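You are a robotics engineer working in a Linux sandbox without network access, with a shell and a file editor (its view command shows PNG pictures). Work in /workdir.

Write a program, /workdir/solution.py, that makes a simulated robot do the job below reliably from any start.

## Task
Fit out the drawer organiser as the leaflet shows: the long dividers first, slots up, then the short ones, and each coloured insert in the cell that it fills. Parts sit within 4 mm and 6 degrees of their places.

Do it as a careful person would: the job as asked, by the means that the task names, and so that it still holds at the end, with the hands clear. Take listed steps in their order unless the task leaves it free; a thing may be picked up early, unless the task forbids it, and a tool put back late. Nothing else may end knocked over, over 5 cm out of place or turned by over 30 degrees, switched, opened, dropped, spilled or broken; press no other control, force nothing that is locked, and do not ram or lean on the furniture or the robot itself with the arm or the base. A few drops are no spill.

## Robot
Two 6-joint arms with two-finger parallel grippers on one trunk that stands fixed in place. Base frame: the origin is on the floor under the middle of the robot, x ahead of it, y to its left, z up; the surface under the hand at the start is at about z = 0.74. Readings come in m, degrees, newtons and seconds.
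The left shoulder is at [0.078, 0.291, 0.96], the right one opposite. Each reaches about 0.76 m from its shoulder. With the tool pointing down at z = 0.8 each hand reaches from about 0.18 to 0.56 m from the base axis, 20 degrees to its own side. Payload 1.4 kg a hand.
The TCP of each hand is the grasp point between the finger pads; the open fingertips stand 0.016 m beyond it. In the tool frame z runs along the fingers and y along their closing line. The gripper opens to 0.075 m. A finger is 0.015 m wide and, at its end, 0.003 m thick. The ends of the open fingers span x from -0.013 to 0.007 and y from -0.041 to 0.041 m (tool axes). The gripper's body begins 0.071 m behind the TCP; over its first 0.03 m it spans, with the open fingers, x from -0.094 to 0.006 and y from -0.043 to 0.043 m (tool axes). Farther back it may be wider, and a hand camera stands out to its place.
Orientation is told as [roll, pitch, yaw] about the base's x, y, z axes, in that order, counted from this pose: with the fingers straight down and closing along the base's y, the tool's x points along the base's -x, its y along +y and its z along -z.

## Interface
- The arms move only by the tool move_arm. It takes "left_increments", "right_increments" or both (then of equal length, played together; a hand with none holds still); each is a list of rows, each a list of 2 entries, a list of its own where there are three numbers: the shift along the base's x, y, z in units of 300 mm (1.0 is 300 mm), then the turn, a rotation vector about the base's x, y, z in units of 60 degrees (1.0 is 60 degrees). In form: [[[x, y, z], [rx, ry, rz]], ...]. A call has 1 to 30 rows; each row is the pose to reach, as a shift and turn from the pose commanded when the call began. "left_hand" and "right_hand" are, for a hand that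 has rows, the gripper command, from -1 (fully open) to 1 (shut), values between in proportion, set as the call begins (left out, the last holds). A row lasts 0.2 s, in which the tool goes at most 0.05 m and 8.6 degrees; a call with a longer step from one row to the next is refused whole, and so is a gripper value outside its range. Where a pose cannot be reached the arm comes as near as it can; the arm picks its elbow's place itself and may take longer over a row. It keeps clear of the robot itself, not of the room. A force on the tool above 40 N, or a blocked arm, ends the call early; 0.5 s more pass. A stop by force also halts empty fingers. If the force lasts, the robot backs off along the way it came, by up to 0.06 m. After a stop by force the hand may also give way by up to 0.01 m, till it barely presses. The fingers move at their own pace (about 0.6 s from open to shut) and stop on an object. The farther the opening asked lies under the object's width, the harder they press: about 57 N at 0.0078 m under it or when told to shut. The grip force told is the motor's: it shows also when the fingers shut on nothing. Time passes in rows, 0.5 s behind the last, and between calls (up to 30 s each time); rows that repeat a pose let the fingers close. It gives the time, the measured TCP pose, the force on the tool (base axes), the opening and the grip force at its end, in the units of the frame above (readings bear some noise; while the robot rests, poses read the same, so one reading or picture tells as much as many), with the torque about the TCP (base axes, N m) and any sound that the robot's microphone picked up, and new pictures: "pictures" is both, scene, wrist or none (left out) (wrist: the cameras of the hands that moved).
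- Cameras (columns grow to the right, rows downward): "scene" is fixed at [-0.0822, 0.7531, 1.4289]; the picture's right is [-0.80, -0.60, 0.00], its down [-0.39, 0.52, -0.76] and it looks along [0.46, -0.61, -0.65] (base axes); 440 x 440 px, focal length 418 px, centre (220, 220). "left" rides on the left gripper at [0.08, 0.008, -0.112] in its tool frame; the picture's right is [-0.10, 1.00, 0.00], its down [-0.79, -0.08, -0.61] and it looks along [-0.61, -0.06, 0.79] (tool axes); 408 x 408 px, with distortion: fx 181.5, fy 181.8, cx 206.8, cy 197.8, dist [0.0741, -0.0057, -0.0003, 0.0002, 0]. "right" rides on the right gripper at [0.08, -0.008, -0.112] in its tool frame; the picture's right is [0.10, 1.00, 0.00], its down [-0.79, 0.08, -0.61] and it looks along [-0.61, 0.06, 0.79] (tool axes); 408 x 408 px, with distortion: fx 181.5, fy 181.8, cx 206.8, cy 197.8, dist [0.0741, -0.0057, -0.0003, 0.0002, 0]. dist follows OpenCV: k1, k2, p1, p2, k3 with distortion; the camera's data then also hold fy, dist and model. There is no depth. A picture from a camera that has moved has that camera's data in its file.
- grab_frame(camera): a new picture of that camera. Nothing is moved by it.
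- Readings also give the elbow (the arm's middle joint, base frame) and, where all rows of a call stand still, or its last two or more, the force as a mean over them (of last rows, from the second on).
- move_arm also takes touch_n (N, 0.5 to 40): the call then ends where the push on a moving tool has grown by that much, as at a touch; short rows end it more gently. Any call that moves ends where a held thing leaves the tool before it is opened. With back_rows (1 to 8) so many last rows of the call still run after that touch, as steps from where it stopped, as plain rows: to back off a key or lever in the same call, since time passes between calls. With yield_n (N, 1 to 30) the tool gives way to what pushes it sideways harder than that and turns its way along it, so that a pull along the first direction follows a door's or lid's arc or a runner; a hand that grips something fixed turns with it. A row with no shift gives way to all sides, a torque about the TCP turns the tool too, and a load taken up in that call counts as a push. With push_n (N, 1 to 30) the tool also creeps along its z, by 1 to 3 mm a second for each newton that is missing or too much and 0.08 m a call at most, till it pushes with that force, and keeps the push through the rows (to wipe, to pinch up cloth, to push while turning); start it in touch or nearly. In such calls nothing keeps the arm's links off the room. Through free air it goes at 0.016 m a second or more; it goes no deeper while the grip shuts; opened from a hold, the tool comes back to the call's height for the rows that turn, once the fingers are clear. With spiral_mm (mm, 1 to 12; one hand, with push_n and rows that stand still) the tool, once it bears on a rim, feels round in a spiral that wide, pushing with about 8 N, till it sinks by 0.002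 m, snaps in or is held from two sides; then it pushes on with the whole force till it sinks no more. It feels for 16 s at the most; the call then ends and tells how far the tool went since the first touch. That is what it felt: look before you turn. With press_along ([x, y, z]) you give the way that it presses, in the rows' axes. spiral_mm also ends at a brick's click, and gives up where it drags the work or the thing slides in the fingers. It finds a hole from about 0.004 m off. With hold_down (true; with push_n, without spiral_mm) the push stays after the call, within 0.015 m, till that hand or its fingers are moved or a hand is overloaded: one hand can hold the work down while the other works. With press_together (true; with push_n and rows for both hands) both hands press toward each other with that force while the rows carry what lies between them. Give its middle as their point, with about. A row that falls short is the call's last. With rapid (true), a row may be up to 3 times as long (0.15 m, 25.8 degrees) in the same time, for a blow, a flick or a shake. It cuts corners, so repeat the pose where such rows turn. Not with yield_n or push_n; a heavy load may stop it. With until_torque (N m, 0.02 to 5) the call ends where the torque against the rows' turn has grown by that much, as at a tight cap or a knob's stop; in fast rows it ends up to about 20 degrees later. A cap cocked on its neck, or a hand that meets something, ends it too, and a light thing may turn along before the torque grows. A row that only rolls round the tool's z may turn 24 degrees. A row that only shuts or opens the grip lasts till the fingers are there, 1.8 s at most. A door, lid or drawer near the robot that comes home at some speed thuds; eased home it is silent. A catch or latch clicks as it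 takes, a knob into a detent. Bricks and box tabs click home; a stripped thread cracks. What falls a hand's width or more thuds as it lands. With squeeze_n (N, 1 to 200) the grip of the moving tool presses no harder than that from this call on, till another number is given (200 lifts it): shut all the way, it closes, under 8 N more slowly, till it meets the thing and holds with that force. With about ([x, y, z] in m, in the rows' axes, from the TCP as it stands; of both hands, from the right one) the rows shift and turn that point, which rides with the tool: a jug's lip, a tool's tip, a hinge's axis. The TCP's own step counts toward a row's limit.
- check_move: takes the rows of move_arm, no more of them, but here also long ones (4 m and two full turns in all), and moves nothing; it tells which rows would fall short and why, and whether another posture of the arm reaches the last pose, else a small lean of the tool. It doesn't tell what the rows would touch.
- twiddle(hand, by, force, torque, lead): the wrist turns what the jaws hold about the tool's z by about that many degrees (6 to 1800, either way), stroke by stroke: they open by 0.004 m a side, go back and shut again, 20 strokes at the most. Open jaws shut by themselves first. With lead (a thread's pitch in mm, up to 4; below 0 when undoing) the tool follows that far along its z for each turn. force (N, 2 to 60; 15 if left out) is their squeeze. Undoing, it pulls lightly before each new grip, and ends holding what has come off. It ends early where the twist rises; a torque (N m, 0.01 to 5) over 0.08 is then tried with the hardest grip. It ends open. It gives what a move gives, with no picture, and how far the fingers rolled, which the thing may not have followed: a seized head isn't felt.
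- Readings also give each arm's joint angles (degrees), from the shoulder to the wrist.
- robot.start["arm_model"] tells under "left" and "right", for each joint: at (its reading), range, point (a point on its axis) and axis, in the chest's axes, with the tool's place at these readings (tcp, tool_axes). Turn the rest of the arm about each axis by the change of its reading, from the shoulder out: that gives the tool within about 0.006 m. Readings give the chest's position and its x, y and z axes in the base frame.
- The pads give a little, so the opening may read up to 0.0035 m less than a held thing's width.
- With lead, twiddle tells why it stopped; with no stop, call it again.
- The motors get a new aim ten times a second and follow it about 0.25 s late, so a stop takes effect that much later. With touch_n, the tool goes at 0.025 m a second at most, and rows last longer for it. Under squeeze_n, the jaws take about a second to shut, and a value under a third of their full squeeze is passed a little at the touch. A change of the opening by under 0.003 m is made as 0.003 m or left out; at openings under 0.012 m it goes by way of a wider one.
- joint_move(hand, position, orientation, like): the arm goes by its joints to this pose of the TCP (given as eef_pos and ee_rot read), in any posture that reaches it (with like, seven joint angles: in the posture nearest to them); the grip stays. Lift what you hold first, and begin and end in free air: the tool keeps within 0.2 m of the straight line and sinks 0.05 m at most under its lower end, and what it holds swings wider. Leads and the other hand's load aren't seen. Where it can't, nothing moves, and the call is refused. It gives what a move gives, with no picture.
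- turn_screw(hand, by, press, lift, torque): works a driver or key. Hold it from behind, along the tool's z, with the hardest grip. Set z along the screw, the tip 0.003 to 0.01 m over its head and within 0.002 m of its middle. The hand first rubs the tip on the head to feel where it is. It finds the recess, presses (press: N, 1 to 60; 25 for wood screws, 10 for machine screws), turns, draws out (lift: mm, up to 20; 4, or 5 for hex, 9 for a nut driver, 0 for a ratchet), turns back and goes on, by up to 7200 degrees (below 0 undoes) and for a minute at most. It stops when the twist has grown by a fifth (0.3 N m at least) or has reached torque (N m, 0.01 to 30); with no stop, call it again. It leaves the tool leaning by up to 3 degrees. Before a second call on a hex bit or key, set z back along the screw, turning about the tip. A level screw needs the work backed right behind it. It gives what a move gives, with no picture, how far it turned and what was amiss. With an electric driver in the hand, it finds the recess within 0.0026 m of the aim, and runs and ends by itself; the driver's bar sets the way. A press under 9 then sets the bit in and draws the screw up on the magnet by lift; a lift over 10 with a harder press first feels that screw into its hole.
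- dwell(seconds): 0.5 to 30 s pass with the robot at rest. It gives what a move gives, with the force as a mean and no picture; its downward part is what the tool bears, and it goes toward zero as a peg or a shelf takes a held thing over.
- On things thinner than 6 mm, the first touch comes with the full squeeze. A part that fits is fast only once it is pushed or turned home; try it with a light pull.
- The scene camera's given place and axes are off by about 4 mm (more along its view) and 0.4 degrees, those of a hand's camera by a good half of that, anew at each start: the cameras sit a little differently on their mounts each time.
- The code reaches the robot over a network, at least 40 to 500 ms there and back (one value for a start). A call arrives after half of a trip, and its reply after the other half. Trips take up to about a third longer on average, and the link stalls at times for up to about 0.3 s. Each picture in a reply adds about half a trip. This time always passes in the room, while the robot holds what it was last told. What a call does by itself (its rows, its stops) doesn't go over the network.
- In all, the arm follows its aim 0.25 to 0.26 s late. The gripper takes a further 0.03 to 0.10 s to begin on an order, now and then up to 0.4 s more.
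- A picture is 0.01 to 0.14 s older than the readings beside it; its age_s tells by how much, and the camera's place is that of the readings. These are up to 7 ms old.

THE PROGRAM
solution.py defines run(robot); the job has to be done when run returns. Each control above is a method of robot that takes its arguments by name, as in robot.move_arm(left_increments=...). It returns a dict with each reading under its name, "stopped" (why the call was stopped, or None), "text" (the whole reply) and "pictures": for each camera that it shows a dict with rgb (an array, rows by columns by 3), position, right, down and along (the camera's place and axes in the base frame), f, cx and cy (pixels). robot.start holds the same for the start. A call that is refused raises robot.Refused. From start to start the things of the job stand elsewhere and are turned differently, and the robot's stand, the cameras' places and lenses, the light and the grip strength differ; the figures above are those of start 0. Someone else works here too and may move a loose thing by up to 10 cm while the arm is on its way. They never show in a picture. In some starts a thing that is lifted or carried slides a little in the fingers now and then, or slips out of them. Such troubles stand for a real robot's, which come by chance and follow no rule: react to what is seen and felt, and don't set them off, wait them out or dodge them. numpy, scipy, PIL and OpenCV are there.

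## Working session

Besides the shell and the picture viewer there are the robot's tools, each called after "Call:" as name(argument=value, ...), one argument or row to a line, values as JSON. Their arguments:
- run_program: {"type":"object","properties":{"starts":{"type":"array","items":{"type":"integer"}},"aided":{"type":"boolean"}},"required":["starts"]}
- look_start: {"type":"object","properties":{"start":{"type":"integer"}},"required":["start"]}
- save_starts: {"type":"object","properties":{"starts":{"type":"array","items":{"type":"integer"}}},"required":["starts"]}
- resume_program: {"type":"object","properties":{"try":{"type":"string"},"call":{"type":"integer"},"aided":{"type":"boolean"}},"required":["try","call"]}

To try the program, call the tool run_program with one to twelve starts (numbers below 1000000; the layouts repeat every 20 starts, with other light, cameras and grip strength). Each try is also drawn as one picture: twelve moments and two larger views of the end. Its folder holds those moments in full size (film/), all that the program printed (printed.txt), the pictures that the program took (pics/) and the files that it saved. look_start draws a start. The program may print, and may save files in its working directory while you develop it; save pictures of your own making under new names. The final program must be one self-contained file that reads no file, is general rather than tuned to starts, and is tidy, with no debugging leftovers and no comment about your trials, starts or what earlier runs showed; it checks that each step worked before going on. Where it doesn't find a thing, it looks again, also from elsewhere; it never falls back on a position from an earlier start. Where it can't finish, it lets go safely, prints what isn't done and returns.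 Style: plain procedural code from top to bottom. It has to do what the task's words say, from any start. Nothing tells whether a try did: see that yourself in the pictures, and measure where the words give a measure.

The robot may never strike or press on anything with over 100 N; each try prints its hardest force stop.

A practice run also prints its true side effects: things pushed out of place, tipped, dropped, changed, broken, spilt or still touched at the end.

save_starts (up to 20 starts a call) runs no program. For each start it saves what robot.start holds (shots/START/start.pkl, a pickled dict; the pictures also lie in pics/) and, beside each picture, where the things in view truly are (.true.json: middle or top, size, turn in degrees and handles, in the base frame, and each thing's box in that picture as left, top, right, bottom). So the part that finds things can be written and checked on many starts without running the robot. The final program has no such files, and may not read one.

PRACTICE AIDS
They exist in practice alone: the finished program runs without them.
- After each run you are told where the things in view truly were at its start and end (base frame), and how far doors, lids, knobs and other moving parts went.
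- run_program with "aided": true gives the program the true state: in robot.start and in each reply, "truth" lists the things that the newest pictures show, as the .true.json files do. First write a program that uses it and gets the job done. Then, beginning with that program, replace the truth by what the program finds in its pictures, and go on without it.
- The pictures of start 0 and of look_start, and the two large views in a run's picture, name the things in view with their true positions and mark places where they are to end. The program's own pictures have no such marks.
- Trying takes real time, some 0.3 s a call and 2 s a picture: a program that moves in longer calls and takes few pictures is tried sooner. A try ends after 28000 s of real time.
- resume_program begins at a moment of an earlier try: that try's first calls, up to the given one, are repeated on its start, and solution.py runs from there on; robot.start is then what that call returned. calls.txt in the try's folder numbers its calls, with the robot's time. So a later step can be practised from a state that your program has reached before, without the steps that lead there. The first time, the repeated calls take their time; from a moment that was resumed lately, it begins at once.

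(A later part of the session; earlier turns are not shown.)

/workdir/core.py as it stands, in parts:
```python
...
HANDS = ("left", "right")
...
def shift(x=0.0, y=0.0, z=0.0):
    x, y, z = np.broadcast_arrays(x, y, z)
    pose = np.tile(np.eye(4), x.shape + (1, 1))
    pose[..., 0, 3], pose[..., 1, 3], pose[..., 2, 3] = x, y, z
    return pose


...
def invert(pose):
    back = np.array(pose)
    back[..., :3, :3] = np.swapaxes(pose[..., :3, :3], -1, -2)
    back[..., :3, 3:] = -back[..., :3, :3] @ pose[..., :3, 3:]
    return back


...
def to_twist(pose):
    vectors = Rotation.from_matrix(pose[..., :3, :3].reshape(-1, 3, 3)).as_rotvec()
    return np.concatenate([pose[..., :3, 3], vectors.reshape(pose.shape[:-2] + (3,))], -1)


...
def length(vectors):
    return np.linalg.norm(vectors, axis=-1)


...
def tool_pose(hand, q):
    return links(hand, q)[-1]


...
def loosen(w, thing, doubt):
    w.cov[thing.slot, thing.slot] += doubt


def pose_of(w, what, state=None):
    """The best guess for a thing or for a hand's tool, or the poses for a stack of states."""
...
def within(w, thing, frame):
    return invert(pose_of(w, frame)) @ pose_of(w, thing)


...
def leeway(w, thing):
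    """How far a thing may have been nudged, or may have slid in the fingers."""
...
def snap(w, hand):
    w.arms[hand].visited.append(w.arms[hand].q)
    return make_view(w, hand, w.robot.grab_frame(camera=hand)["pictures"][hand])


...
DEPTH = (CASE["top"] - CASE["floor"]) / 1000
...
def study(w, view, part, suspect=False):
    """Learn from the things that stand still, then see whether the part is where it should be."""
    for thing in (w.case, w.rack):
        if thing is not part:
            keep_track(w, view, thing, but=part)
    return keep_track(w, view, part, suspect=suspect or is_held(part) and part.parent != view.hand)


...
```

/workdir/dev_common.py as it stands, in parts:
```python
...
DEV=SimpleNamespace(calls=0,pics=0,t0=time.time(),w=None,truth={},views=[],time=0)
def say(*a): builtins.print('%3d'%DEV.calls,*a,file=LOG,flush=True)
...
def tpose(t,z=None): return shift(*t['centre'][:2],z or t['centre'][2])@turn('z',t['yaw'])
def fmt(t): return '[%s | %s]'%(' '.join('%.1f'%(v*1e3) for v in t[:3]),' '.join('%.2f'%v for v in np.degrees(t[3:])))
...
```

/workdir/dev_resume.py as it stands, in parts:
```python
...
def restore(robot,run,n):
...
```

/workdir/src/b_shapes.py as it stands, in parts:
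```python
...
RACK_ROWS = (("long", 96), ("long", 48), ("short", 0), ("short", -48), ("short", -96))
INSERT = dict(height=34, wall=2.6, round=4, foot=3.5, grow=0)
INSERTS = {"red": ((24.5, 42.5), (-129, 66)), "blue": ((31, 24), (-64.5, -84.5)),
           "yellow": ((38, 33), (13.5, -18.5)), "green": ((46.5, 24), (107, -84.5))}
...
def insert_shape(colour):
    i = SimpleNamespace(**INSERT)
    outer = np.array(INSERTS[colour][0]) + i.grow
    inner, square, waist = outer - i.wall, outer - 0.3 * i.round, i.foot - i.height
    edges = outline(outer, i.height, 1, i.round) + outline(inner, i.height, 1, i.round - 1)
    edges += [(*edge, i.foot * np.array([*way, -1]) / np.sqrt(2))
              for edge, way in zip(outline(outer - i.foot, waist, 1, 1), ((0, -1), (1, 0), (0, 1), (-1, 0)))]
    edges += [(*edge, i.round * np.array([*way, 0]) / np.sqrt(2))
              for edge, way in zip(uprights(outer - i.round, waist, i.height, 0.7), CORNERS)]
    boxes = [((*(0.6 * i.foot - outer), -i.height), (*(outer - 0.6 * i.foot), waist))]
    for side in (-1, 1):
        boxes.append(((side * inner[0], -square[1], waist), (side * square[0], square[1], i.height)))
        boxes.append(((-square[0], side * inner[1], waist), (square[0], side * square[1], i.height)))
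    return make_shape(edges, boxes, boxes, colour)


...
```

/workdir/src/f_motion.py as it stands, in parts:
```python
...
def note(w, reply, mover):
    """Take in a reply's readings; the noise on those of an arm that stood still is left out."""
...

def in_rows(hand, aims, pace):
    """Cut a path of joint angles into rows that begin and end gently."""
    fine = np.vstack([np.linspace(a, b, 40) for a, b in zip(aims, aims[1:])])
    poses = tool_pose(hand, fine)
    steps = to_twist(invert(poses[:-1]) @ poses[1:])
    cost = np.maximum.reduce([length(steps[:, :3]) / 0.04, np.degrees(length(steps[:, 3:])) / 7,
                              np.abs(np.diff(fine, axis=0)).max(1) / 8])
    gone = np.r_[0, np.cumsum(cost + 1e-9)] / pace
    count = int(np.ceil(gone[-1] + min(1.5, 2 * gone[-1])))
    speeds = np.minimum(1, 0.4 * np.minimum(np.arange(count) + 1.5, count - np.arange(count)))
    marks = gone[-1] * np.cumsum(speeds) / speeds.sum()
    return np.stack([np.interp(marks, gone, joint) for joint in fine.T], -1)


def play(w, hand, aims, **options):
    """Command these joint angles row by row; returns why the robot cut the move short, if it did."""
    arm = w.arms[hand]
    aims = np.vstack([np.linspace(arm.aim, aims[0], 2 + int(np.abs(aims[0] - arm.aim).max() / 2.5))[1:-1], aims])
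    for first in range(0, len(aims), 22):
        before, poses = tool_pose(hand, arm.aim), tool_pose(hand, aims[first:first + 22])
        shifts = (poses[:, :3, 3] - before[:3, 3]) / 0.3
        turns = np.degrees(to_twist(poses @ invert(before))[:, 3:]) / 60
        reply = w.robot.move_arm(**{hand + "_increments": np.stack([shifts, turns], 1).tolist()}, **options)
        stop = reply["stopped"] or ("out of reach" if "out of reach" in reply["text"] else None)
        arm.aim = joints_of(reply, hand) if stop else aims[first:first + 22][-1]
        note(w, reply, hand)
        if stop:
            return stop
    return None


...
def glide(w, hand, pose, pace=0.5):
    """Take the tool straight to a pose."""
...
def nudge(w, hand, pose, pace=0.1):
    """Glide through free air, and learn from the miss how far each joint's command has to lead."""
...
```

```bash
cd /workdir && for f in dev_common.py dev_run.py dev_resume.py summ.py dbg.py t7.py t8.py t10.py t13.py; do echo "#### $f"; cat $f; done; ls runs; ls runs/016_start0 | head -20
```

```text
#### dev_common.py


# ---- dev only
import pickle, builtins, time, traceback, os
LOG=open('log.txt','w')
DEV=SimpleNamespace(calls=0,pics=0,t0=time.time(),w=None,truth={},views=[],time=0)
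def say(*a): builtins.print('%3d'%DEV.calls,*a,file=LOG,flush=True)
np.set_printoptions(precision=2,suppress=True,linewidth=200)
def tpose(t,z=None): return shift(*t['centre'][:2],z or t['centre'][2])@turn('z',t['yaw'])
def fmt(t): return '[%s | %s]'%(' '.join('%.1f'%(v*1e3) for v in t[:3]),' '.join('%.2f'%v for v in np.degrees(t[3:])))
def nm(t): return t if isinstance(t,str) or t is None else t.name+(str([d is t for d in DEV.w.dividers].index(True)) if t.name in('long','short') else '')
class Spy:
    def __init__(s,r): s.r=r;s.start=r.start;s.take(r.start)
    def take(s,rep):
        DEV.time=rep.get('time_s',DEV.time)
        T={}
        for t in rep.get('truth') or []: T.setdefault(t['name'],[]).append(t)
        DEV.truth.update(T);DEV.new=T
    def __getattr__(s,k):
        def f(**a):
            DEV.calls+=1;rep=getattr(s.r,k)(**a);s.take(rep)
            if k!='grab_frame': DEV.reply=rep
            extra=[l for l in rep['text'].split('\n') if not l.split(':')[0].startswith(('left_','right_','time_s','chest','left joints allow','right joints allow'))]
            if k!='grab_frame' and (rep['stopped'] or len(' '.join(extra))>0) and ' '.join(extra)[:25] not in DEV.__dict__.setdefault('boring',set()):
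                say('  TEXT',rep['stopped'],' '.join(extra)[:300])
            return rep
        return f
def wrap(name,before=None,after=None):
    f=globals()[name]
    def g(*a,**k):
        if before: before(*a,**k)
        r=f(*a,**k)
        if after: after(r,*a,**k)
        return r
    globals()[name]=g
_nw=new_world
def new_world(robot):
    DEV.w=_nw(Spy(robot));return DEV.w
def freeze(w):
    import copy
    lens={h:w.arms[h].lens for h in HANDS};memo={id(w.robot):None,id(w.reply):None}
    if hasattr(w,'tables'): memo[id(w.tables)]={}
    for t in w.things: memo[id(t.shape)]=None
    for h in HANDS: memo[id(lens[h])]=None
    return copy.deepcopy(w,memo)
def _snap(view,w,hand):
    DEV.pics+=1;say('snap',DEV.pics,hand,'t=%.0f'%DEV.time,'cam',view.camera[:3,3].round(3)*100)
    os.makedirs('views',exist_ok=True)
    pickle.dump(dict(w=freeze(w),hand=hand,pic=view.lens,truth=DEV.new),open('views/%03d.pkl'%DEV.pics,'wb'))
wrap('snap',after=_snap)
_learn=learn
def learn(w,hand,thing,match):
    p0=sight(w,hand,thing)[0];_learn(w,hand,thing,match)
    say('    learn',nm(thing),'q%.2f n%.0f s%.0f'%(match.quality,match.edges.weights.sum(),match.surprise),fmt(to_twist(invert(p0)@sight(w,hand,thing)[0])))
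wrap('recognise',after=lambda r,w,v,t,*a,**k: r is False and say('    NOT SEEN',nm(t)))
wrap('locate',after=lambda r,w,v,t,*a,**k: say('    locate',nm(t),bool(r)))
wrap('check_direction',after=lambda r,w,v,t: say('    votes',nm(t),'%.1f'%t.votes,'%.0f'%heading(pose_of(w,t))))
def report(w):
    names={'case':'bamboo case','rack':'divider board','long':'long divider','short':'short divider',**{c:c+' insert' for c in INSERTS}}
    for t in w.things:
        if not is_found(t): say('MISSING',nm(t));continue
        P=pose_of(w,t);tr=min(DEV.truth.get(names[t.name],[]),key=lambda x:length(P[:3,3]-x['centre']),default=None)
        if tr: say('  true',nm(t),(P[:3,3]-tr['centre'])*1e3,'yaw %.1f'%((heading(P)-tr['yaw']+90)%360-90),'lean %.1f/%s'%(lean(P),tr['tilt']))
    say('leaflet',DEV.truth.get('leaflet'),DEV.truth.get('bin board'))
    for h in HANDS: say(h,w.mean[w.arms[h].slot][:21]*np.r_[[1]*6,[1e3]*3,1,1,[1e3]*3,[57.3]*3,[1]*4])
    say('real time %.0f cpu %.0f'%(time.time()-DEV.t0,time.process_time()))
#### dev_run.py
def gdesc(g):
    x=-g[:3,0];return '%d,%d,%d/%s%d'%(g[0,3]*1e3,g[1,3]*1e3,g[2,3]*1e3,'%d:'%np.degrees(np.arctan2(x[1],x[0])),-np.degrees(np.arcsin(x[2])))
wrap('take',before=lambda w,h,p,g:say('TAKE',h,nm(p),gdesc(g)),after=lambda r,w,h,p,g:say('  shut',w.arms[h].opening))
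wrap('hand_over',before=lambda w,p,pl,g:say('HANDOVER',nm(p),pl[:3,3],'hd %.0f lean %.0f'%(heading(pl),lean(pl))))
wrap('drag_case',before=lambda w,p:say('DRAG',p),after=lambda r,w,p:say('DRAGGED',w.pulled))
wrap('lower',before=lambda w,p,g:say('LOWER',nm(p),p.parent,gdesc(invert(within(w,p,p.parent))),g[:2,3]*1e3) or setattr(DEV,'low',(p,g)),after=lambda r,w,p,g:say('LOWERED',fmt(to_twist(invert(g)@within(w,p,w.case)))) or setattr(DEV,'low',None))
def _feet(w,tag):
    if getattr(DEV,'low',None) and is_held(DEV.low[0]):
        p,g=DEV.low;h=p.parent;F=corners(p)[:4];m=(carry(invert(g)@within(w,p,w.case),F)-F)*1e3
        say('  feet',tag,'%.1f %.1f %.1f | %.1f %.1f %.1f'%(*m[0],*m[2]),*(('F',DEV.reply[h+'_ft_force'],'lead',(w.arms[h].aim-w.arms[h].q).round(1)) if tag=='move' else ()))
wrap('glide',after=lambda r,w,*a,**k:_feet(w,'move'))
wrap('study',after=lambda r,w,v,p,**k:_feet(w,'seen '+v.hand[0]))
wrap('recover',before=lambda w:say('TROUBLE',traceback.format_exc().strip().split('\n')[-1][18:120],{k:[(t['centre'],t['yaw'],t['tilt']) for t in v if t['tilt']>3] for k,v in DEV.truth.items() if any(t['tilt']>3 for t in v)}) or setattr(DEV,'low',None))
_run=run
def run(robot):
    try: _run(robot)
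    except Exception: say(traceback.format_exc(limit=-5))
    report(DEV.w);pickle.dump(freeze(DEV.w),open('world.pkl','wb'))
#### dev_resume.py

import glob
def restore(robot,run,n):
    d=glob.glob(f'/workdir/runs/{run}*')[0];v=pickle.load(open(d+'/views/%03d.pkl'%n,'rb'));w=v['w']
    SH={'case':case_shape(),'rack':rack_shape(),'long':divider_shape('long'),'short':divider_shape('short'),**{c:insert_shape(c) for c in INSERTS}}
    for t in w.things: t.shape=SH[t.name]
    for k in range(1,n+9):
        if not os.path.exists(d+'/views/%03d.pkl'%k) or all(w.arms[h].lens is not None for h in HANDS): break
        u=pickle.load(open(d+'/views/%03d.pkl'%k,'rb'));w.arms[u['hand']].lens=u['pic']
    w.robot=Spy(robot);DEV.w=w
    return w
#### summ.py
import sys,glob,re
# python3 summ.py RUN [starts] : one line per start
for d in sorted(glob.glob(f'runs/{sys.argv[1]}_start*'),key=lambda d:int(d.split('start')[1])):
    if sys.argv[2:] and d.split('start')[1] not in sys.argv[2:]: continue
    out=[];cur=None;ns=0;last=None
    for l in open(d+'/log.txt'):
        m=re.match(r' *(\d+) +(.*)',l)
        if not m:
            if 'Error' in l or 'Refused' in l or 'Trouble' in l: out.append('!!'+l.strip()[:90])
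            continue
        n,t=m.groups();a=t.split()
        if not a: continue
        if a[0]=='LOWER': cur=[a[1][0]+a[1][-1]+a[2][0].upper(),0,0,n];up=True
        elif a[0]=='feet' and cur and a[1]=='move':
            z=(float(a[4])+float(a[8]))/2
            if z>74 and not up: up=True
            if z<67 and up: up=False;cur[1]+=1
            if z<50.5 and last is not None and last>=50.5: cur[2]+=1
            last=z
        elif a[0]=='LOWERED': out.append('%s%s'%(cur[0],'' if cur[1]<=1 else '(%d/%d@%s)'%tuple(cur[1:])));cur=None
        elif a[0]=='HANDOVER': out.append('>')
        elif a[0]=='DRAGGED': out.append('drag%.0f'%(float(a[1])*1e3))
        elif a[0]=='TROUBLE':
            s='[%s%s]'%('%s %d/%d '%tuple(cur[:3]) if cur else '',re.sub('the |arm |part |hand ','',t[8:].split('{')[0])[:70].strip());cur=None
            if not out or out[-1].split('@')[0]!=s: out.append(s+'@'+n)
        elif a[0]=='NOT': ns+=1
        elif a[0]=='real': out.append('| %s calls, %ss, ns%d'%(n,a[2],ns))
    print(d.split('/')[1],' '.join(out))
#### dbg.py
import core,pickle,cv2,numpy as np,glob,sys,time
from core import *
from mont import mont
np.set_printoptions(precision=3,suppress=True,linewidth=180)
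SH={'case':case_shape(),'rack':rack_shape(),'long':divider_shape('long'),'short':divider_shape('short'),**{c:insert_shape(c) for c in INSERTS}}
LENS=pickle.load(open('/workdir/shots/0/start.pkl','rb'))['pictures']
def thaw(w):
    for t in w.things: t.shape=SH[t.name]
    for h in HANDS: w.arms[h].lens=LENS[h]
    return w
def rundir(r): return glob.glob(f'/workdir/runs/{r}*')[0]
def load(run,n):
    d=pickle.load(open(rundir(run)+'/views/%03d.pkl'%n,'rb'));w=thaw(d['w']);w.arms[d['hand']].lens=d['pic'];w.truth=d['truth']
    return w,make_view(w,d['hand'],d['pic'])
def overlay(w,view,things=None,sc=2,mask=False,gamma=.8):
    im=cv2.resize((255*(view.lens['rgb'][...,::-1]/255.)**gamma).astype(np.uint8),None,fx=sc,fy=sc,interpolation=cv2.INTER_CUBIC)
    for t in w.things if things is None else things:
        if not is_found(t): continue
        p=sight(w,view.hand,t)[0];e=visible_edges(w,view,[t],p)
        for x,y in (project(view.lens,carry(p,e.points))+.5)*sc-.5: cv2.circle(im,(int(round(x)),int(round(y))),1 if sc>2 else 0,(255,255,0),-1)
    if mask:
        f=cv2.resize(view.free,None,fx=sc,fy=sc);im[cv2.Canny((f>.5).astype(np.uint8)*255,50,100)>0]=(255,0,255)
    return im[:int(280*sc)]
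def labels(v,sc=2):
    c=v.colours;lab=c['red'][...,None]*[0,0,255]+c['green'][...,None]*[0,200,0]+c['blue'][...,None]*[255,0,0]+c['yellow'][...,None]*[0,255,255]+c['wood'][...,None]*[160,200,230]
    return cv2.resize(np.clip(lab*v.free[...,None],0,255).astype(np.uint8)[:280],None,fx=sc,fy=sc)
def fmt(t): return '[%s | %s]'%(' '.join('%.1f'%(v*1e3) for v in t[:3]),' '.join('%.2f'%v for v in np.degrees(t[3:])))
if __name__=='__main__':
    run,sc=sys.argv[1],float(sys.argv[2]);ims=[]
    for a in sys.argv[3:]:
        w,v=load(run,int(a.rstrip('lr')));im=labels(v,sc) if a[-1]=='l' else overlay(w,v,[] if a[-1]=='r' else None,sc=sc);cv2.putText(im,a+' '+v.hand,(4,16),0,.6,(255,0,255),2);ims.append(im)
    mont(ims,'v/a.png',min(len(ims),int(1700/408/sc)),1)
#### t7.py
from dbg import *
from ik import layouts
L=layouts()
def world(s,l=None):
    st=pickle.load(open(f'shots/{s%20}/start.pkl','rb'));w=new_world(SimpleNamespace(start=st));l=l or L[s];Z=np.zeros((6,6))
    tp=lambda t,z=None:shift(*t[0][:2],z or t[0][2])@turn('z',t[1])
    put(w,w.case,tp(l['bamboo case'][0],.74),Z);put(w,w.rack,tp(l['divider board'][0],.74)@turn('z',90),Z)
    for d,f in zip(w.dividers,(0,180,0,0,180)): d.pose=d.pose@turn('z',f)
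    for t in w.inserts:
        if t.name+' insert' in l: put(w,t,tp(l[t.name+' insert'][0]),Z)
    corners = carry(pose_of(w, w.case), np.c_[CORNERS * CASE["outer"], [0] * 4] / 1000)
    w.furniture.append((shift(corners[:, 0].max(), corners[:, 1].mean(), TABLE) @ turn("y", 33), np.array([LEAFLET])))
    for h in HANDS: w.arms[h].q=HOME+0.;w.arms[h].opening=READY
    return w
def gdesc(g):
    x=-g[:3,0];return '%d,%d/%s%d'%(g[0,3]*1e3,g[1,3]*1e3,'%d:'%np.degrees(np.arctan2(x[1],x[0])),-np.degrees(np.arcsin(x[2])))
if __name__=='__main__':
  for s in map(int,sys.argv[1:]) if sys.argv[1:] else range(20):
    w=world(s);t0=time.time();jobs=[('long',p) for p in LONG_PLACES]+[('short',p) for p in SHORT_PLACES]+[(c,None) for c in INSERTS]
    P={t.name:t for t in w.things};G={k:grips_on(P[k]) for k,_ in jobs};c0=w.case.pose;out=[]
    for d in (0,.02,.04,.06,.08,.1,.12):
        w.case.pose=shift(-d)@c0
        cs=[min(place_costs(w,h,P[k],G[k],w.case.pose@seat_pose(k,p)).min() for h in HANDS) for k,p in jobs]
        out.append('%.1f'%max(cs))
        if d==0: first=np.round(cs,1)
    print(s,first,out,'%.1fs'%(time.time()-t0),[len(g) for g in G.values()] if s==0 else '')
#### t8.py
from t7 import *
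import itertools
Z=np.zeros((6,6))
def sim(w,part,goal,to_go):
    c,h,g=plan_pick(w,part,to_go)
    if not np.isfinite(c): return 'NO PICK (pickable %s)'%[int(np.isfinite(pick_costs(w,hh,part,w.tables[part.name].grips)).sum()) for hh in HANDS]
    out='%.1f %s %s'%(c,h[0],gdesc(g));put(w,part,invert(g),Z,h)
    for k in range(4):
        d=place_costs(w,h,part,g[None],goal)[0];r=plan_handover(w,part,to_go,d)
        if r is None:
            if not np.isfinite(d): out+=' STUCK'
            break
        h=OTHER[h];g=r[1];put(w,part,invert(g),Z,h);out+=' >%s %s'%(h[0],gdesc(g))
    return out
def whole(w):
    P={t.name:t for t in w.things};jobs=[('long',p) for p in LONG_PLACES]+[('short',p) for p in SHORT_PLACES]+[(c,None) for c in INSERTS];c0=w.case.pose;out=[]
    d=plan_pull(w,w.seats);w.case.pose=shift(-d)@c0
    for kind,places in(('long',LONG_PLACES),('short',SHORT_PLACES)):
        parts=[t for t in w.dividers if t.name==kind];tg=[costs_to_go(w,parts[0],w.case.pose@seat_pose(kind,p)) for p in places]
        C=np.array([[plan_pick(w,t,g)[0] for t in parts] for g in tg]);perm=min(itertools.permutations(range(len(parts))),key=lambda p:C[range(len(p)),p].sum())
        for p,j,g in zip(places,perm,tg):
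            out.append(kind[0].upper()+':'+sim(w,parts[j],w.case.pose@seat_pose(kind,p),g));put(w,parts[j],seat_pose(kind,p),Z,w.case)
    for t in w.inserts:
        if not is_found(t):continue
        goals=[w.case.pose@seat_pose(t.name)@turn('z',a) for a in(0,180)];tg=[costs_to_go(w,t,g) for g in goals];j=np.argmin([plan_pick(w,t,g)[0] for g in tg])
        out.append(t.name+':'+sim(w,t,goals[j],tg[j]));put(w,t,seat_pose(t.name),Z,w.case)
    return d,out
if __name__=='__main__':
  for s in map(int,sys.argv[1:]) if sys.argv[1:] else range(20):
    w=world(s);t0=time.time();d,out=whole(w);print(s,'pull',d,'%.0fs'%(time.time()-t0),' | '.join(out),flush=True)
#### t10.py
from dbg import *
run=sys.argv[1];col=sys.argv[2];ims=[]
for n in map(int,sys.argv[3:]):
    w,v=load(run,n);p=w.kinds[col][0];tr=w.truth.get(col+' insert');print(n,v.hand,[(t['centre'],t['tilt']) for t in tr or []])
    recognise(w,v,w.case)
    s,cov=expect(w,v.hand,p)
    for c in (cov,cov+leeway(w,p)):
        m=match_edges(w,v,[p],s,c);P=invert(pose_of(w,w.case))@camera_pose(w,v.hand)@m.pose
        print('  q%.2f merit %.1f'%(m.quality,m.merit),fmt(to_twist(invert(seat_pose(col))@P)) if abs(heading(P))<90 else fmt(to_twist(invert(seat_pose(col)@turn('z',180))@P)),'sd',fmt(np.sqrt(np.diag(np.linalg.inv(m.information+1e-3*np.eye(6))))))
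        e=m.edges
        print('    ',' '.join('%d:%d/%.2f/%.1f'%(k,(e.edge==k).sum(),(m.trust/e.weights)[e.edge==k].mean(),m.misses[e.edge==k].mean()) for k in np.unique(e.edge)))
        px=project(v.lens,carry(m.pose,e.points));c0=px.mean(0).astype(int)-[60,65];c0=np.clip(c0,0,280)
        im=cv2.resize((255*(v.lens['rgb'][c0[1]:c0[1]+130,c0[0]:c0[0]+120,::-1]/255.)**.6).astype(np.uint8),None,fx=3.4,fy=3.4,interpolation=cv2.INTER_CUBIC)
        for x,y in (px-c0+.5)*3.4-.5: cv2.circle(im,(round(x),round(y)),1,(0,255,255),-1)
        ims.append(im)
mont(ims,'v/a.png',4,1)
#### t13.py
from t12 import *
core.INSERT['foot']=3;ims=[]
for run,col,n,w,v,v2,tr in [data[i] for i in (0,6,10,13)]:
    p=w.kinds[col][0];p.shape=insert_shape(col);loosen(w,p,.3*leeway(w,p));ms=[]
    for vv in (v,v2):
        m=match_edges(w,vv,[p],*expect(w,vv.hand,p));learn(w,vv.hand,p,m);e=m.edges
        print(n,'q%.2f'%m.quality,' '.join('%d:%d/%.1f/%.1f'%(k,e.weights[e.edge==k].sum(),(m.trust/e.weights)[e.edge==k].mean(),m.misses[e.edge==k].mean()) for k in np.unique(e.edge)))
        px=project(vv.lens,carry(m.pose,e.points));S=int(np.ptp(px,axis=0).max())+16;c0=np.clip((px.min(0)+px.max(0)).astype(int)//2-S//2,0,408-S)
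        im=cv2.resize((255*(vv.lens['rgb'][c0[1]:c0[1]+S,c0[0]:c0[0]+S,::-1]/255.)**.7).astype(np.uint8),(400,400),interpolation=cv2.INTER_CUBIC)
        for (x,y),k in zip((px-c0+.5)*400/S-.5,e.weights): cv2.circle(im,(round(x),round(y)),1,(255,255,255) if k>.4 else (0,0,0),-1)
        ims.append(im)
mont(ims,'v/a.png',4,1)
002_start1
003_start4
004_start3
005_start0
005_start3
006_start3
007_start0
007_start3
008_start3
009_start2
010_start2
011_start3
012_start0
012_start1
012_start2
012_start3
013_start0
014_start3
015_start3
016_start0
016_start1
016_start2
016_start3
016_start4
016_start5
calls.txt
film
film.png
log.txt
pics
printed.txt
solution.py
views
world.pkl
```

View /workdir/runs/016_start2/film.png

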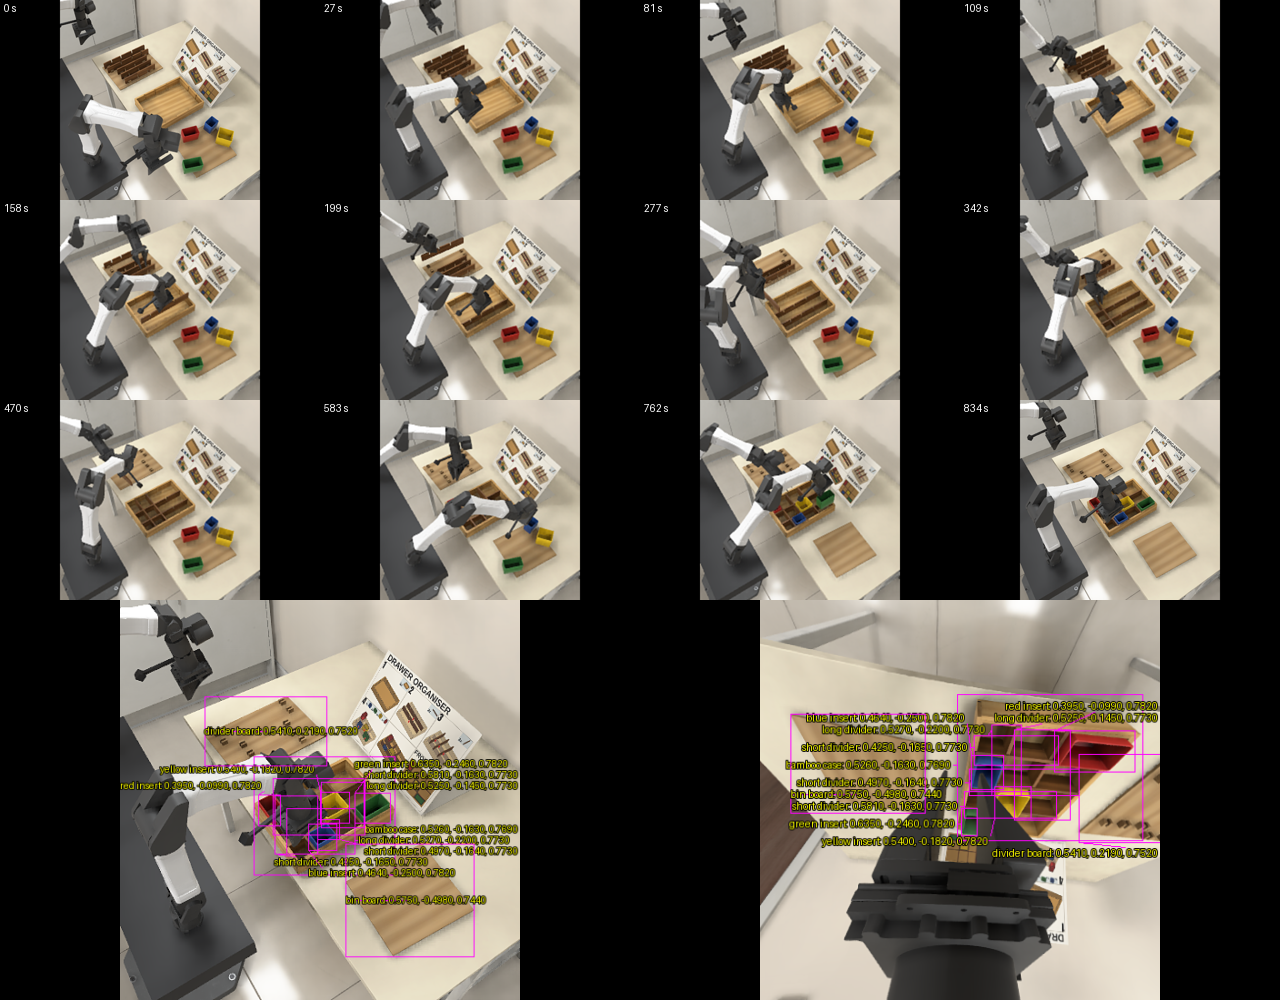

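```bash
cd /workdir && python3 summ.py 016; cat t12.py; grep -n "LOWER blue" -A70 runs/016_start3/log.txt | cut -c1-150 | head -110
```

```text
016_start0 > !!raise Refused(got["refused"]) !!Refused: row 13 steps farther than a row can; nothing moved | 40 calls, 96s, ns0
016_start1 l0L > l1R s2L [s3L 0/0 : left was stopped: stopped in row 5 (left hand): held thing left tool]@187 [: no way to take short]@195 | 261 calls, 350s, ns0
016_start2 drag60 > l1R l0L > s2R > s3R > s4R rdR beR(2/2@401) beR ywR gnR drag44 | 569 calls, 836s, ns6
016_start3 > l1R(4/2@63) l0L s2L s3L > s4R rdR [beR 8/7 : blue does not go in]@410 [: no way to bring blue to its place]@413 | 442 calls, 651s, ns2
016_start4 l0L > l1R s4L s2L(3/2@150) s3L(2/1@213) rdR(3/3@278) beR(6/5@352) ywR(2/2@462) gnR(4/4@506) | 567 calls, 842s, ns7
016_start5 > l0R l1L > s3R(4/4@187) s4L > s2R rdR(2/3@369) beR(2/2@428) [ywR 5/0 : yellow does not go in]@571 [: no way to bring yellow to its place]@574 | 601 calls, 1025s, ns1
from t11 import *
data[:]=[d for d in data if not(d[0][-1]=='5' and d[1]=='yellow')]
def joint(name):
    out=[]
    for run,col,n,w,v,v2,tr in data:
        p=w.kinds[col][0];p.shape=insert_shape(col);m0,c0=w.mean.copy(),w.cov.copy();best=None
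        for k in (.3,.1):
            w.mean,w.cov=m0.copy(),c0.copy();loosen(w,p,k*leeway(w,p));r=[]
            for vv in (v,v2):
                m=match_edges(w,vv,[p],*expect(w,vv.hand,p));learn(w,vv.hand,p,m);r+=[m.quality,m.surprise]
            r.append(lean(within(w,p,w.case))-tr['tilt'])
            if best is None or r[0]+r[2]>best[0]+best[2]: best=r
        w.mean,w.cov=m0,c0;out.append(best)
    out=np.array(out);print(name,out.mean(0),'tilt rms %.2f'%np.sqrt((out[:,4]**2).mean()),flush=True)
base=dict(core.INSERT)
if __name__=='__main__':
  joint('base')
  for k,vs in eval(sys.argv[1]):
    for x in vs:
        core.INSERT.update(base);core.INSERT[k]=x;joint((k,x))
665:308 LOWER blue right 0,-22,30/179:-14 [-64.5 -84.5]
666-311 snap 123 left t=481 cam [44.5 28.6 96.1]
667-311     learn case q0.78 n845 s27 [0.5 3.7 0.3 | 0.37 -0.04 0.09]
668-311     learn blue q0.72 n91 s3 [-2.1 0.5 0.6 | 0.41 1.82 -0.92]
669-311   feet seen l -4.6 3.7 77.6 | -3.7 2.5 76.0
670-312   feet move -0.9 0.8 69.6 | -1.0 0.9 69.2 F [-2.1, -4.4, -1.7] lead [ 0.4  0.4 -0.3  0.5  0.9 -0.2]
671-313   feet move -0.6 -1.1 62.3 | -0.7 -1.0 62.0 F [0.9, 1.5, 2.2] lead [ 0.3  0.2  0.4 -0.6  1.   0.4]
672-314 snap 124 right t=486 cam [31.7 -5.9 96.3]
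673-314     learn case q0.61 n462 s8 [0.3 1.8 0.8 | 0.18 0.03 -0.01]
674-314     learn rack q0.59 n73 s2 [-0.2 -0.1 -0.3 | -0.05 0.01 0.01]
675-314     learn blue q0.61 n68 s2 [2.6 -0.7 0.0 | -0.20 -1.88 0.38]
676-314   feet seen r 3.1 -3.4 61.1 | 2.7 -2.9 62.4
677-315 snap 125 left t=486 cam [44.3 28.7 96.1]
678-315     learn case q0.74 n845 s4 [-0.1 -0.0 -0.1 | -0.03 0.02 0.00]
679-315     learn blue q0.67 n95 s3 [-1.2 0.9 -0.0 | 0.49 1.82 -0.67]
680-315   feet seen l 0.6 -2.0 61.7 | 0.7 -2.1 61.6
681-316   feet move 0.1 -2.4 57.4 | -0.2 -2.1 57.8 F [0.0, -1.1, 1.2] lead [ 0.   0.8 -0.4 -0.1  0.6 -0.5]
682-317   feet move 0.1 -0.5 53.6 | -0.0 -0.4 53.8 F [-1.4, -0.9, 1.1] lead [-0.4  0.6 -0.3 -0.5 -0.4 -0.3]
683-318 snap 126 right t=490 cam [31.8 -5.7 95.5]
684-318     learn case q0.63 n448 s1 [0.6 0.1 -0.1 | -0.00 -0.06 -0.04]
685-318     learn rack q0.79 n61 s2 [-0.2 -0.0 -0.3 | -0.05 0.01 0.01]
686-318     learn blue q0.58 n66 s2 [0.6 -0.6 -0.0 | -0.06 -3.78 0.33]
687-318   feet seen r 2.7 -1.4 52.0 | 2.1 -0.9 56.0
688-319 snap 127 left t=490 cam [44.3 28.7 96.1]
689-319     learn case q0.69 n838 s4 [-0.1 -0.0 -0.1 | -0.01 0.02 0.00]
690-319     learn blue q0.71 n94 s3 [-1.0 0.7 -0.1 | 0.33 4.28 -0.57]
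691-319   feet seen l -1.1 -0.2 53.9 | -1.1 -0.3 53.6
692-320   feet move -0.4 0.5 50.0 | -0.3 0.4 49.9 F [2.8, 3.8, 9.2] lead [-0.2  1.4  1.5 -2.3 -0.4 -0.2]
693-321 snap 128 right t=493 cam [31.8 -5.8 95.1]
694-321     learn case q0.65 n446 s1 [0.1 0.4 0.3 | 0.07 -0.01 0.01]
695-321     learn rack q0.76 n56 s2 [-0.2 -0.0 -0.2 | -0.04 0.00 0.01]
696-321     learn blue q0.56 n66 s2 [0.9 -0.5 0.0 | -0.10 -4.23 0.44]
697-321   feet seen r 3.1 -0.6 47.9 | 2.7 -0.3 52.0
698-322 snap 129 left t=493 cam [44.4 28.7 96.1]
699-322     learn case q0.64 n834 s3 [-0.1 0.0 -0.0 | -0.01 0.02 0.00]
700-322     learn blue q0.71 n94 s2 [-1.1 0.5 0.3 | -0.11 4.15 -0.29]
701-322   feet seen l -0.7 -0.0 50.3 | -0.7 0.0 49.9
702-323   feet move 0.2 0.5 75.8 | 0.2 0.5 75.7 F [-0.7, -0.4, -3.3] lead [-0.2 -1.3 -0.4  0.5 -0.4 -0.2]
703-324   feet move -0.7 -0.5 72.2 | -0.8 -0.4 72.2 F [0.6, -0.4, 1.4] lead [ 0.2  0.6  0.7 -0.8 -0.4 -0.3]
704-325   feet move -0.3 -0.9 63.5 | -0.4 -0.8 63.5 F [0.9, 0.2, 1.4] lead [ 0.2  0.6  0.4 -0.5 -0.4 -0.3]
705-326 snap 130 right t=499 cam [31.8 -5.7 96.5]
706-326     learn case q0.60 n461 s1 [-0.1 0.6 0.4 | 0.07 0.05 -0.04]
707-326     learn rack q0.75 n77 s2 [-0.1 -0.1 -0.2 | -0.04 -0.00 -0.01]
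708-326     learn blue q0.56 n68 s1 [1.3 -0.1 -0.8 | 0.26 -2.42 0.55]
709-326   feet seen r 2.8 -1.7 61.1 | 2.2 -1.0 63.8
710-327 snap 131 left t=499 cam [44.4 28.7 96.1]
711-327     learn case q0.59 n846 s2 [-0.0 -0.0 -0.0 | -0.00 0.02 0.00]
712-327     learn blue q0.66 n96 s2 [-1.7 0.2 0.8 | -0.28 2.33 -0.67]
713-327   feet seen l -0.6 -1.3 63.1 | -0.6 -1.3 63.1
714-328   feet move 2.8 0.5 57.1 | 2.8 0.5 57.2 F [-0.2, 0.9, 1.0] lead [-0.1  0.5  0.2 -0.6 -0.3 -0.2]
715-329   feet move 0.2 -0.4 51.8 | 0.1 -0.3 51.9 F [2.5, 1.5, 1.1] lead [ 0.2  0.4  0.1 -0.4 -0.4  0.4]
716-330 snap 132 right t=504 cam [31.8 -5.8 95.4]
717-330     learn case q0.61 n445 s3 [0.1 0.7 0.7 | 0.11 0.01 0.01]
718-330     learn rack q0.83 n53 s2 [-0.2 -0.0 -0.2 | -0.04 -0.00 0.01]
719-330     learn blue q0.59 n66 s2 [1.6 -0.5 -0.1 | 0.01 -4.06 0.49]
720-330   feet seen r 4.3 -1.8 49.3 | 3.6 -1.2 53.5
721-331 snap 133 left t=504 cam [44.4 28.7 96.1]
722-331     learn case q0.54 n837 s2 [-0.0 0.0 -0.0 | 0.00 0.01 0.00]
723-331     learn blue q0.68 n97 s2 [-1.7 0.5 -0.1 | 0.11 3.98 -0.47]
724-331   feet seen l -0.1 -1.0 50.9 | -0.2 -0.9 51.1
725-332   feet move -0.3 -0.9 49.3 | -0.4 -0.8 49.5 F [3.3, 2.5, 8.6] lead [ 0.2  1.1  1.4 -2.3 -0.4  0.3]
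726-333 snap 134 right t=507 cam [31.8 -5.8 95.1]
727-333     learn case q0.61 n454 s1 [0.2 0.1 -0.1 | 0.01 -0.04 0.04]
728-333     learn rack q0.83 n53 s2 [-0.2 -0.0 -0.2 | -0.04 -0.00 0.01]
729-333     learn blue q0.56 n66 s2 [1.5 -0.5 0.1 | 0.00 -3.94 0.41]
730-333   feet seen r 3.6 -1.6 47.7 | 3.1 -1.1 51.9
731-334 snap 135 left t=507 cam [44.4 28.7 96.1]
732-334     learn case q0.52 n834 s1 [-0.0 0.0 -0.0 | -0.00 0.01 0.01]
733-334     learn blue q0.71 n96 s2 [-1.6 0.5 0.3 | -0.11 4.23 -0.34]
734-334   feet seen l -0.7 -1.0 50.1 | -0.8 -0.9 49.8
735-335   feet move -0.1 -2.1 75.6 | -0.3 -1.8 75.5 F [-0.6, -1.2, -3.6] lead [ 0.1 -1.2 -0.6  0.5 -0.3  0.3]
```

```bash
cd /workdir && cp -r src src_ctx3 && python3 - <<'E'
import re
def sub(f,a,b,n=1):
    s=open(f).read();assert a in s,(f,a);open(f,'w').write(s.replace(a,b) if n==0 else s.replace(a,b,n))
sub('src/b_shapes.py','round=4, foot=3.5, grow=0)','round=4, foot=3)')
sub('src/b_shapes.py','np.array(INSERTS[colour][0]) + i.grow','np.array(INSERTS[colour][0])')
sub('src/f_motion.py','''def in_rows(hand, aims, pace):
    """Cut a path of joint angles into rows that begin and end gently."""
    fine = np.vstack([np.linspace(a, b, 40) for a, b in zip(aims, aims[1:])])
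    poses = tool_pose(hand, fine)
    steps = to_twist(invert(poses[:-1]) @ poses[1:])
    cost = np.maximum.reduce([length(steps[:, :3]) / 0.04, np.degrees(length(steps[:, 3:])) / 7,
                              np.abs(np.diff(fine, axis=0)).max(1) / 8])
    gone = np.r_[0, np.cumsum(cost + 1e-9)] / pace
''','''def strides(hand, aims):
    """How many full rows each step along these joint angles is worth."""
    poses = tool_pose(hand, aims)
    steps = to_twist(invert(poses[:-1]) @ poses[1:])
    return 1e-9 + np.maximum.reduce([length(steps[:, :3]) / 0.04, np.degrees(length(steps[:, 3:])) / 7,
                                     np.abs(np.diff(aims, axis=0)).max(1) / 8])


def in_rows(hand, aims, pace):
    """Cut a path of joint angles into rows that begin and end gently."""
    fine = np.vstack([np.linspace(a, b, 40) for a, b in zip(aims, aims[1:])])
    gone = np.r_[0, np.cumsum(strides(hand, fine))] / pace
''')
sub('src/f_motion.py','''    aims = np.vstack([np.linspace(arm.aim, aims[0], 2 + int(np.abs(aims[0] - arm.aim).max() / 2.5))[1:-1], aims])
''','''    aims = np.vstack([arm.aim, aims])
    counts = np.ceil(strides(hand, aims) / 1.15).astype(int)
    aims = np.vstack([np.linspace(a, b, count + 1)[1:] for a, b, count in zip(aims, aims[1:], counts)])
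''')
E
cat > dev_x.py <<'E'

def run(robot):
    w=restore(robot,'016_start3',131);p=w.kinds['blue'][0];hand=p.parent;arm=w.arms[hand]
    goal=min([s for s in w.seats if s.kind=='blue'][0].goals,key=lambda g:length(to_twist(invert(g)@within(w,p,w.case))[3:]))
    DEV.low=(p,goal)
    def tool(h,d=(0,0)): return shift(z=h)@pose_of(w,w.case)@shift(d[0]/1e3,d[1]/1e3)@goal@invert(within(w,p,hand))
    def tr(): 
        t=DEV.truth['blue insert'][0];c=DEV.truth['bamboo case'][0];say('TRUE',(invert(tpose(c,.74))@np.r_[t['centre'],1])[:3]*1e3-goal[:3,3]*1e3,t['tilt'],c['centre'],c['yaw'])
    try:
      loosen(w,p,.3*leeway(w,p))
      for d in [(0,0),(4,0),(0,4),(-4,0),(0,-4),(3,3)]:
        for hs in ((0.021,0.014),(0.009,0.004)):
            for h in hs: nudge(w,hand,tool(DEPTH+h,d))
            for e in HANDS: study(w,snap(w,e),p)
        tr()
        glide(w,hand,shift(z=-.012)@pose_of(w,hand),pace=.1);snap(w,'left');tr()
        t0=DEV.time
        rep=w.robot.move_arm(**{hand+'_increments':[[[0,0,0],[0,0,0]]]*2},push_n=3,spiral_mm=6,press_along=[0,0,-1]);note(w,rep,hand)
        say('SPIRAL',d,DEV.time-t0,rep['text'].split('\n')[0][:300],rep[hand+'_ft_force']);snap(w,'left');tr()
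        r=w.robot.check_move(**{hand+'_increments':[[[0,0,0],[0,0,0]]]});say(r['text'][:300])
        say(rep['text'][-900:] if d==(4,0) else '')
        arm.aim=arm.q.copy()
        glide(w,hand,tool(.085),pace=.3)
        say('after lift',fmt(to_twist(invert(tool(.085))@pose_of(w,hand))))
    except Exception: say(traceback.format_exc(limit=-5))
E
python3 build.py dev_common.py dev_run.py dev_resume.py dev_x.py && grep -n "snap 131" runs/016_start3/log.txt
```

```text
710:327 snap 131 left t=499 cam [44.4 28.7 96.1]
```

Call:
resume_program(
  try="016_start3",
  call=327,
  aided=true,
)

```text
start 3: the program ran to its end; ended at 685 s after 84 calls; force stops 0; side effects: do bin blue is still touched; picture: runs/017_start3/film.png
truly, at the start (base frame, m): bamboo case middle [0.414, -0.024, 0.769], turned -92.0 degrees; long divider middle [0.399, 0.408, 0.774], turned 7.0 degrees; long divider middle [0.405, 0.361, 0.774], turned -173.0 degrees; short divider middle [0.41, 0.313, 0.774], turned 7.0 degrees; short divider middle [0.416, 0.265, 0.774], turned 7.0 degrees; short divider middle [0.421, 0.218, 0.774], turned -173.0 degrees; red insert middle [0.407, -0.355, 0.783], turned -172.0 degrees; yellow insert middle [0.538, -0.363, 0.783], turned 46.0 degrees; green insert middle [0.288, -0.454, 0.778], turned -56.0 degrees; blue insert middle [0.512, -0.259, 0.783], turned -17.0 degrees; bin board middle [0.444, -0.374, 0.744], turned -80.0 degrees; divider board middle [0.41, 0.313, 0.752], turned -83.0 degrees
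truly, at the end (base frame, m): bamboo case middle [0.414, -0.024, 0.769], turned -92.0 degrees; long divider middle [0.433, -0.024, 0.773], turned -92.0 degrees; long divider middle [0.358, -0.022, 0.773], turned -92.0 degrees; short divider middle [0.417, 0.077, 0.773], turned -2.0 degrees; short divider middle [0.415, 0.005, 0.773], turned -2.0 degrees; short divider middle [0.412, -0.08, 0.773], turned -2.0 degrees; red insert middle [0.485, 0.103, 0.782], turned -91.0 degrees; yellow insert middle [0.538, -0.363, 0.783], turned 46.0 degrees; green insert middle [0.288, -0.454, 0.778], turned -56.0 degrees; blue insert middle [0.313, 0.027, 0.86], turned 88.0 degrees; divider board middle [0.41, 0.313, 0.752], turned -83.0 degrees; leaflet middle [0.715, -0.03, 0.873], turned -86.0 degrees
```

```bash
cd /workdir && grep -E "TRUE|SPIRAL|after lift|TEXT|Trace|Error|row|feet seen l" runs/017_start3/log.txt | cut -c1-330 | head -70
```

```text
  3   feet seen l -4.0 -1.2 65.3 | -4.2 -1.0 62.4
  7   feet seen l 1.5 -2.4 50.9 | 1.5 -2.4 51.4
  8 TRUE [ 0.51 -2.79 52.  ] 2 [0.414, -0.024, 0.769] -92.0
 10 TRUE [ 0.47 -1.79 51.  ] 2 [0.414, -0.024, 0.769] -92.0
 11   TEXT stopped in row 2 (right hand): it sank and bears again, or is held from two sides; the commanded pose is now the measured one the right tool went since the first touch: [0.0011, 0.0019, -0.0471] stopped in row 2 (right hand): it sank and bears again, or is held from two sides; the commanded pose is now the measured on
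 11 SPIRAL (0, 0) 7.0 time_s: 519.0 [-0.3, 0.2, -0.6]
 12 TRUE [-1.56 -0.86  3.  ] 2 [0.414, -0.024, 0.769] -92.0
 13   TEXT None every row is in reach
 13 every row is in reach
 14 after lift [1.6 -1.3 1.9 | 0.21 0.22 0.00]
 17   feet seen l 3.5 -0.7 63.2 | 3.4 -0.7 63.2
 21   feet seen l 3.4 -0.3 54.0 | 3.6 -0.6 54.0
 22 TRUE [ 1.44 -0.75 55.  ] 1 [0.414, -0.024, 0.769] -92.0
 24 TRUE [ 1.44 -0.75 50.  ] 1 [0.414, -0.024, 0.769] -92.0
 25   TEXT stopped in row 2 (right hand): it sank and bears again, or is held from two sides; the commanded pose is now the measured one the right tool went since the first touch: [-0.0017, -0.0008, -0.0456] stopped in row 2 (right hand): it sank and bears again, or is held from two sides; the commanded pose is now the measured 
 25 SPIRAL (4, 0) 15.799999999999955 time_s: 549.3 [0.2, 0.6, 0.4]
 26 TRUE [ 2.47 -1.72  4.  ] 1 [0.414, -0.024, 0.769] -92.0
 27   TEXT None every row is in reach
 27 every row is in reach
stopped in row 2 (right hand): it sank and bears again, or is held from two sides; the commanded pose is now the measured one
 28 after lift [1.3 0.2 2.4 | -0.18 -0.02 0.03]
 31   feet seen l 0.5 3.5 64.6 | 0.3 3.7 64.7
 35   feet seen l 1.3 2.3 49.5 | 1.3 2.2 49.6
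 36 TRUE [-0.67  2.18 51.  ] 1 [0.414, -0.024, 0.769] -92.0
 38 TRUE [-2.7   3.11 50.  ] 1 [0.414, -0.024, 0.769] -92.0
 39   TEXT None the right tool went since the first touch: [0.0026, -0.0062, -0.0016]
 39 SPIRAL (0, 4) 17.0 time_s: 581.0 [1.1, 2.1, 4.5]
 40 TRUE [ 1.12  8.24 50.  ] 4 [0.414, -0.024, 0.769] -92.0
 41   TEXT None every row is in reach
 41 every row is in reach
 42 after lift [20.8 11.3 12.5 | -3.03 3.68 0.78]
 45   feet seen l 5.8 -8.0 54.8 | 5.9 -8.0 55.9
 49   feet seen l 6.1 -6.6 48.9 | 6.2 -6.6 50.0
 50 TRUE [ 3.61 -5.68 51.  ] 3 [0.414, -0.024, 0.769] -92.0
 52 TRUE [ 2.61 -5.71 51.  ] 3 [0.414, -0.024, 0.769] -92.0
 53   TEXT None the right tool went since the first touch: [0.0056, 0.0025, -0.0001]
 53 SPIRAL (-4, 0) 17.0 time_s: 615.2 [-1.2, -0.3, 8.5]
 54 TRUE [ 0.44 -0.79 50.  ] 3 [0.414, -0.024, 0.769] -92.0
 55   TEXT None every row is in reach
 55 every row is in reach
 56 after lift [8.7 -3.2 14.8 | -0.31 1.78 0.00]
 59   feet seen l 4.4 -5.8 50.2 | 4.2 -5.5 51.2
 63   feet seen l 2.6 -0.4 48.4 | 2.9 -0.7 49.0
 64 TRUE [ 1.44 -0.75 50.  ] 1 [0.414, -0.024, 0.769] -92.0
 66 TRUE [ 1.44 -0.75 49.  ] 1 [0.414, -0.024, 0.769] -92.0
 67   TEXT None the right tool went since the first touch: [-0.001, -0.0033, -0.0023]
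 67 SPIRAL (0, -4) 17.100000000000023 time_s: 646.4 [4.0, 3.3, 5.5]
 68 TRUE [ 2.4   0.28 49.  ] 5 [0.414, -0.024, 0.769] -92.0
 69   TEXT None every row is in reach
 69 every row is in reach
 70 after lift [13.2 25.1 4.4 | -5.16 2.57 1.35]
 73   feet seen l 16.4 -18.8 54.3 | 16.4 -18.8 54.1
 77   feet seen l 14.6 -12.1 49.9 | 14.8 -12.4 49.6
 78 TRUE [ 11.78 -10.4   51.  ] 3 [0.414, -0.024, 0.769] -92.0
 80 TRUE [ 12.78 -10.36  50.  ] 3 [0.414, -0.024, 0.769] -92.0
 81   TEXT None the right tool went since the first touch: [0.0037, -0.0046, -0.0003]
 81 SPIRAL (3, 3) 17.0 time_s: 681.9 [3.4, 3.4, 4.8]
 82 TRUE [15.64 -6.26 51.  ] 1 [0.414, -0.024, 0.769] -92.0
 83   TEXT None every row is in reach
 83 every row is in reach
 84 after lift [17.1 16.5 3.1 | -2.67 4.39 1.90]
```

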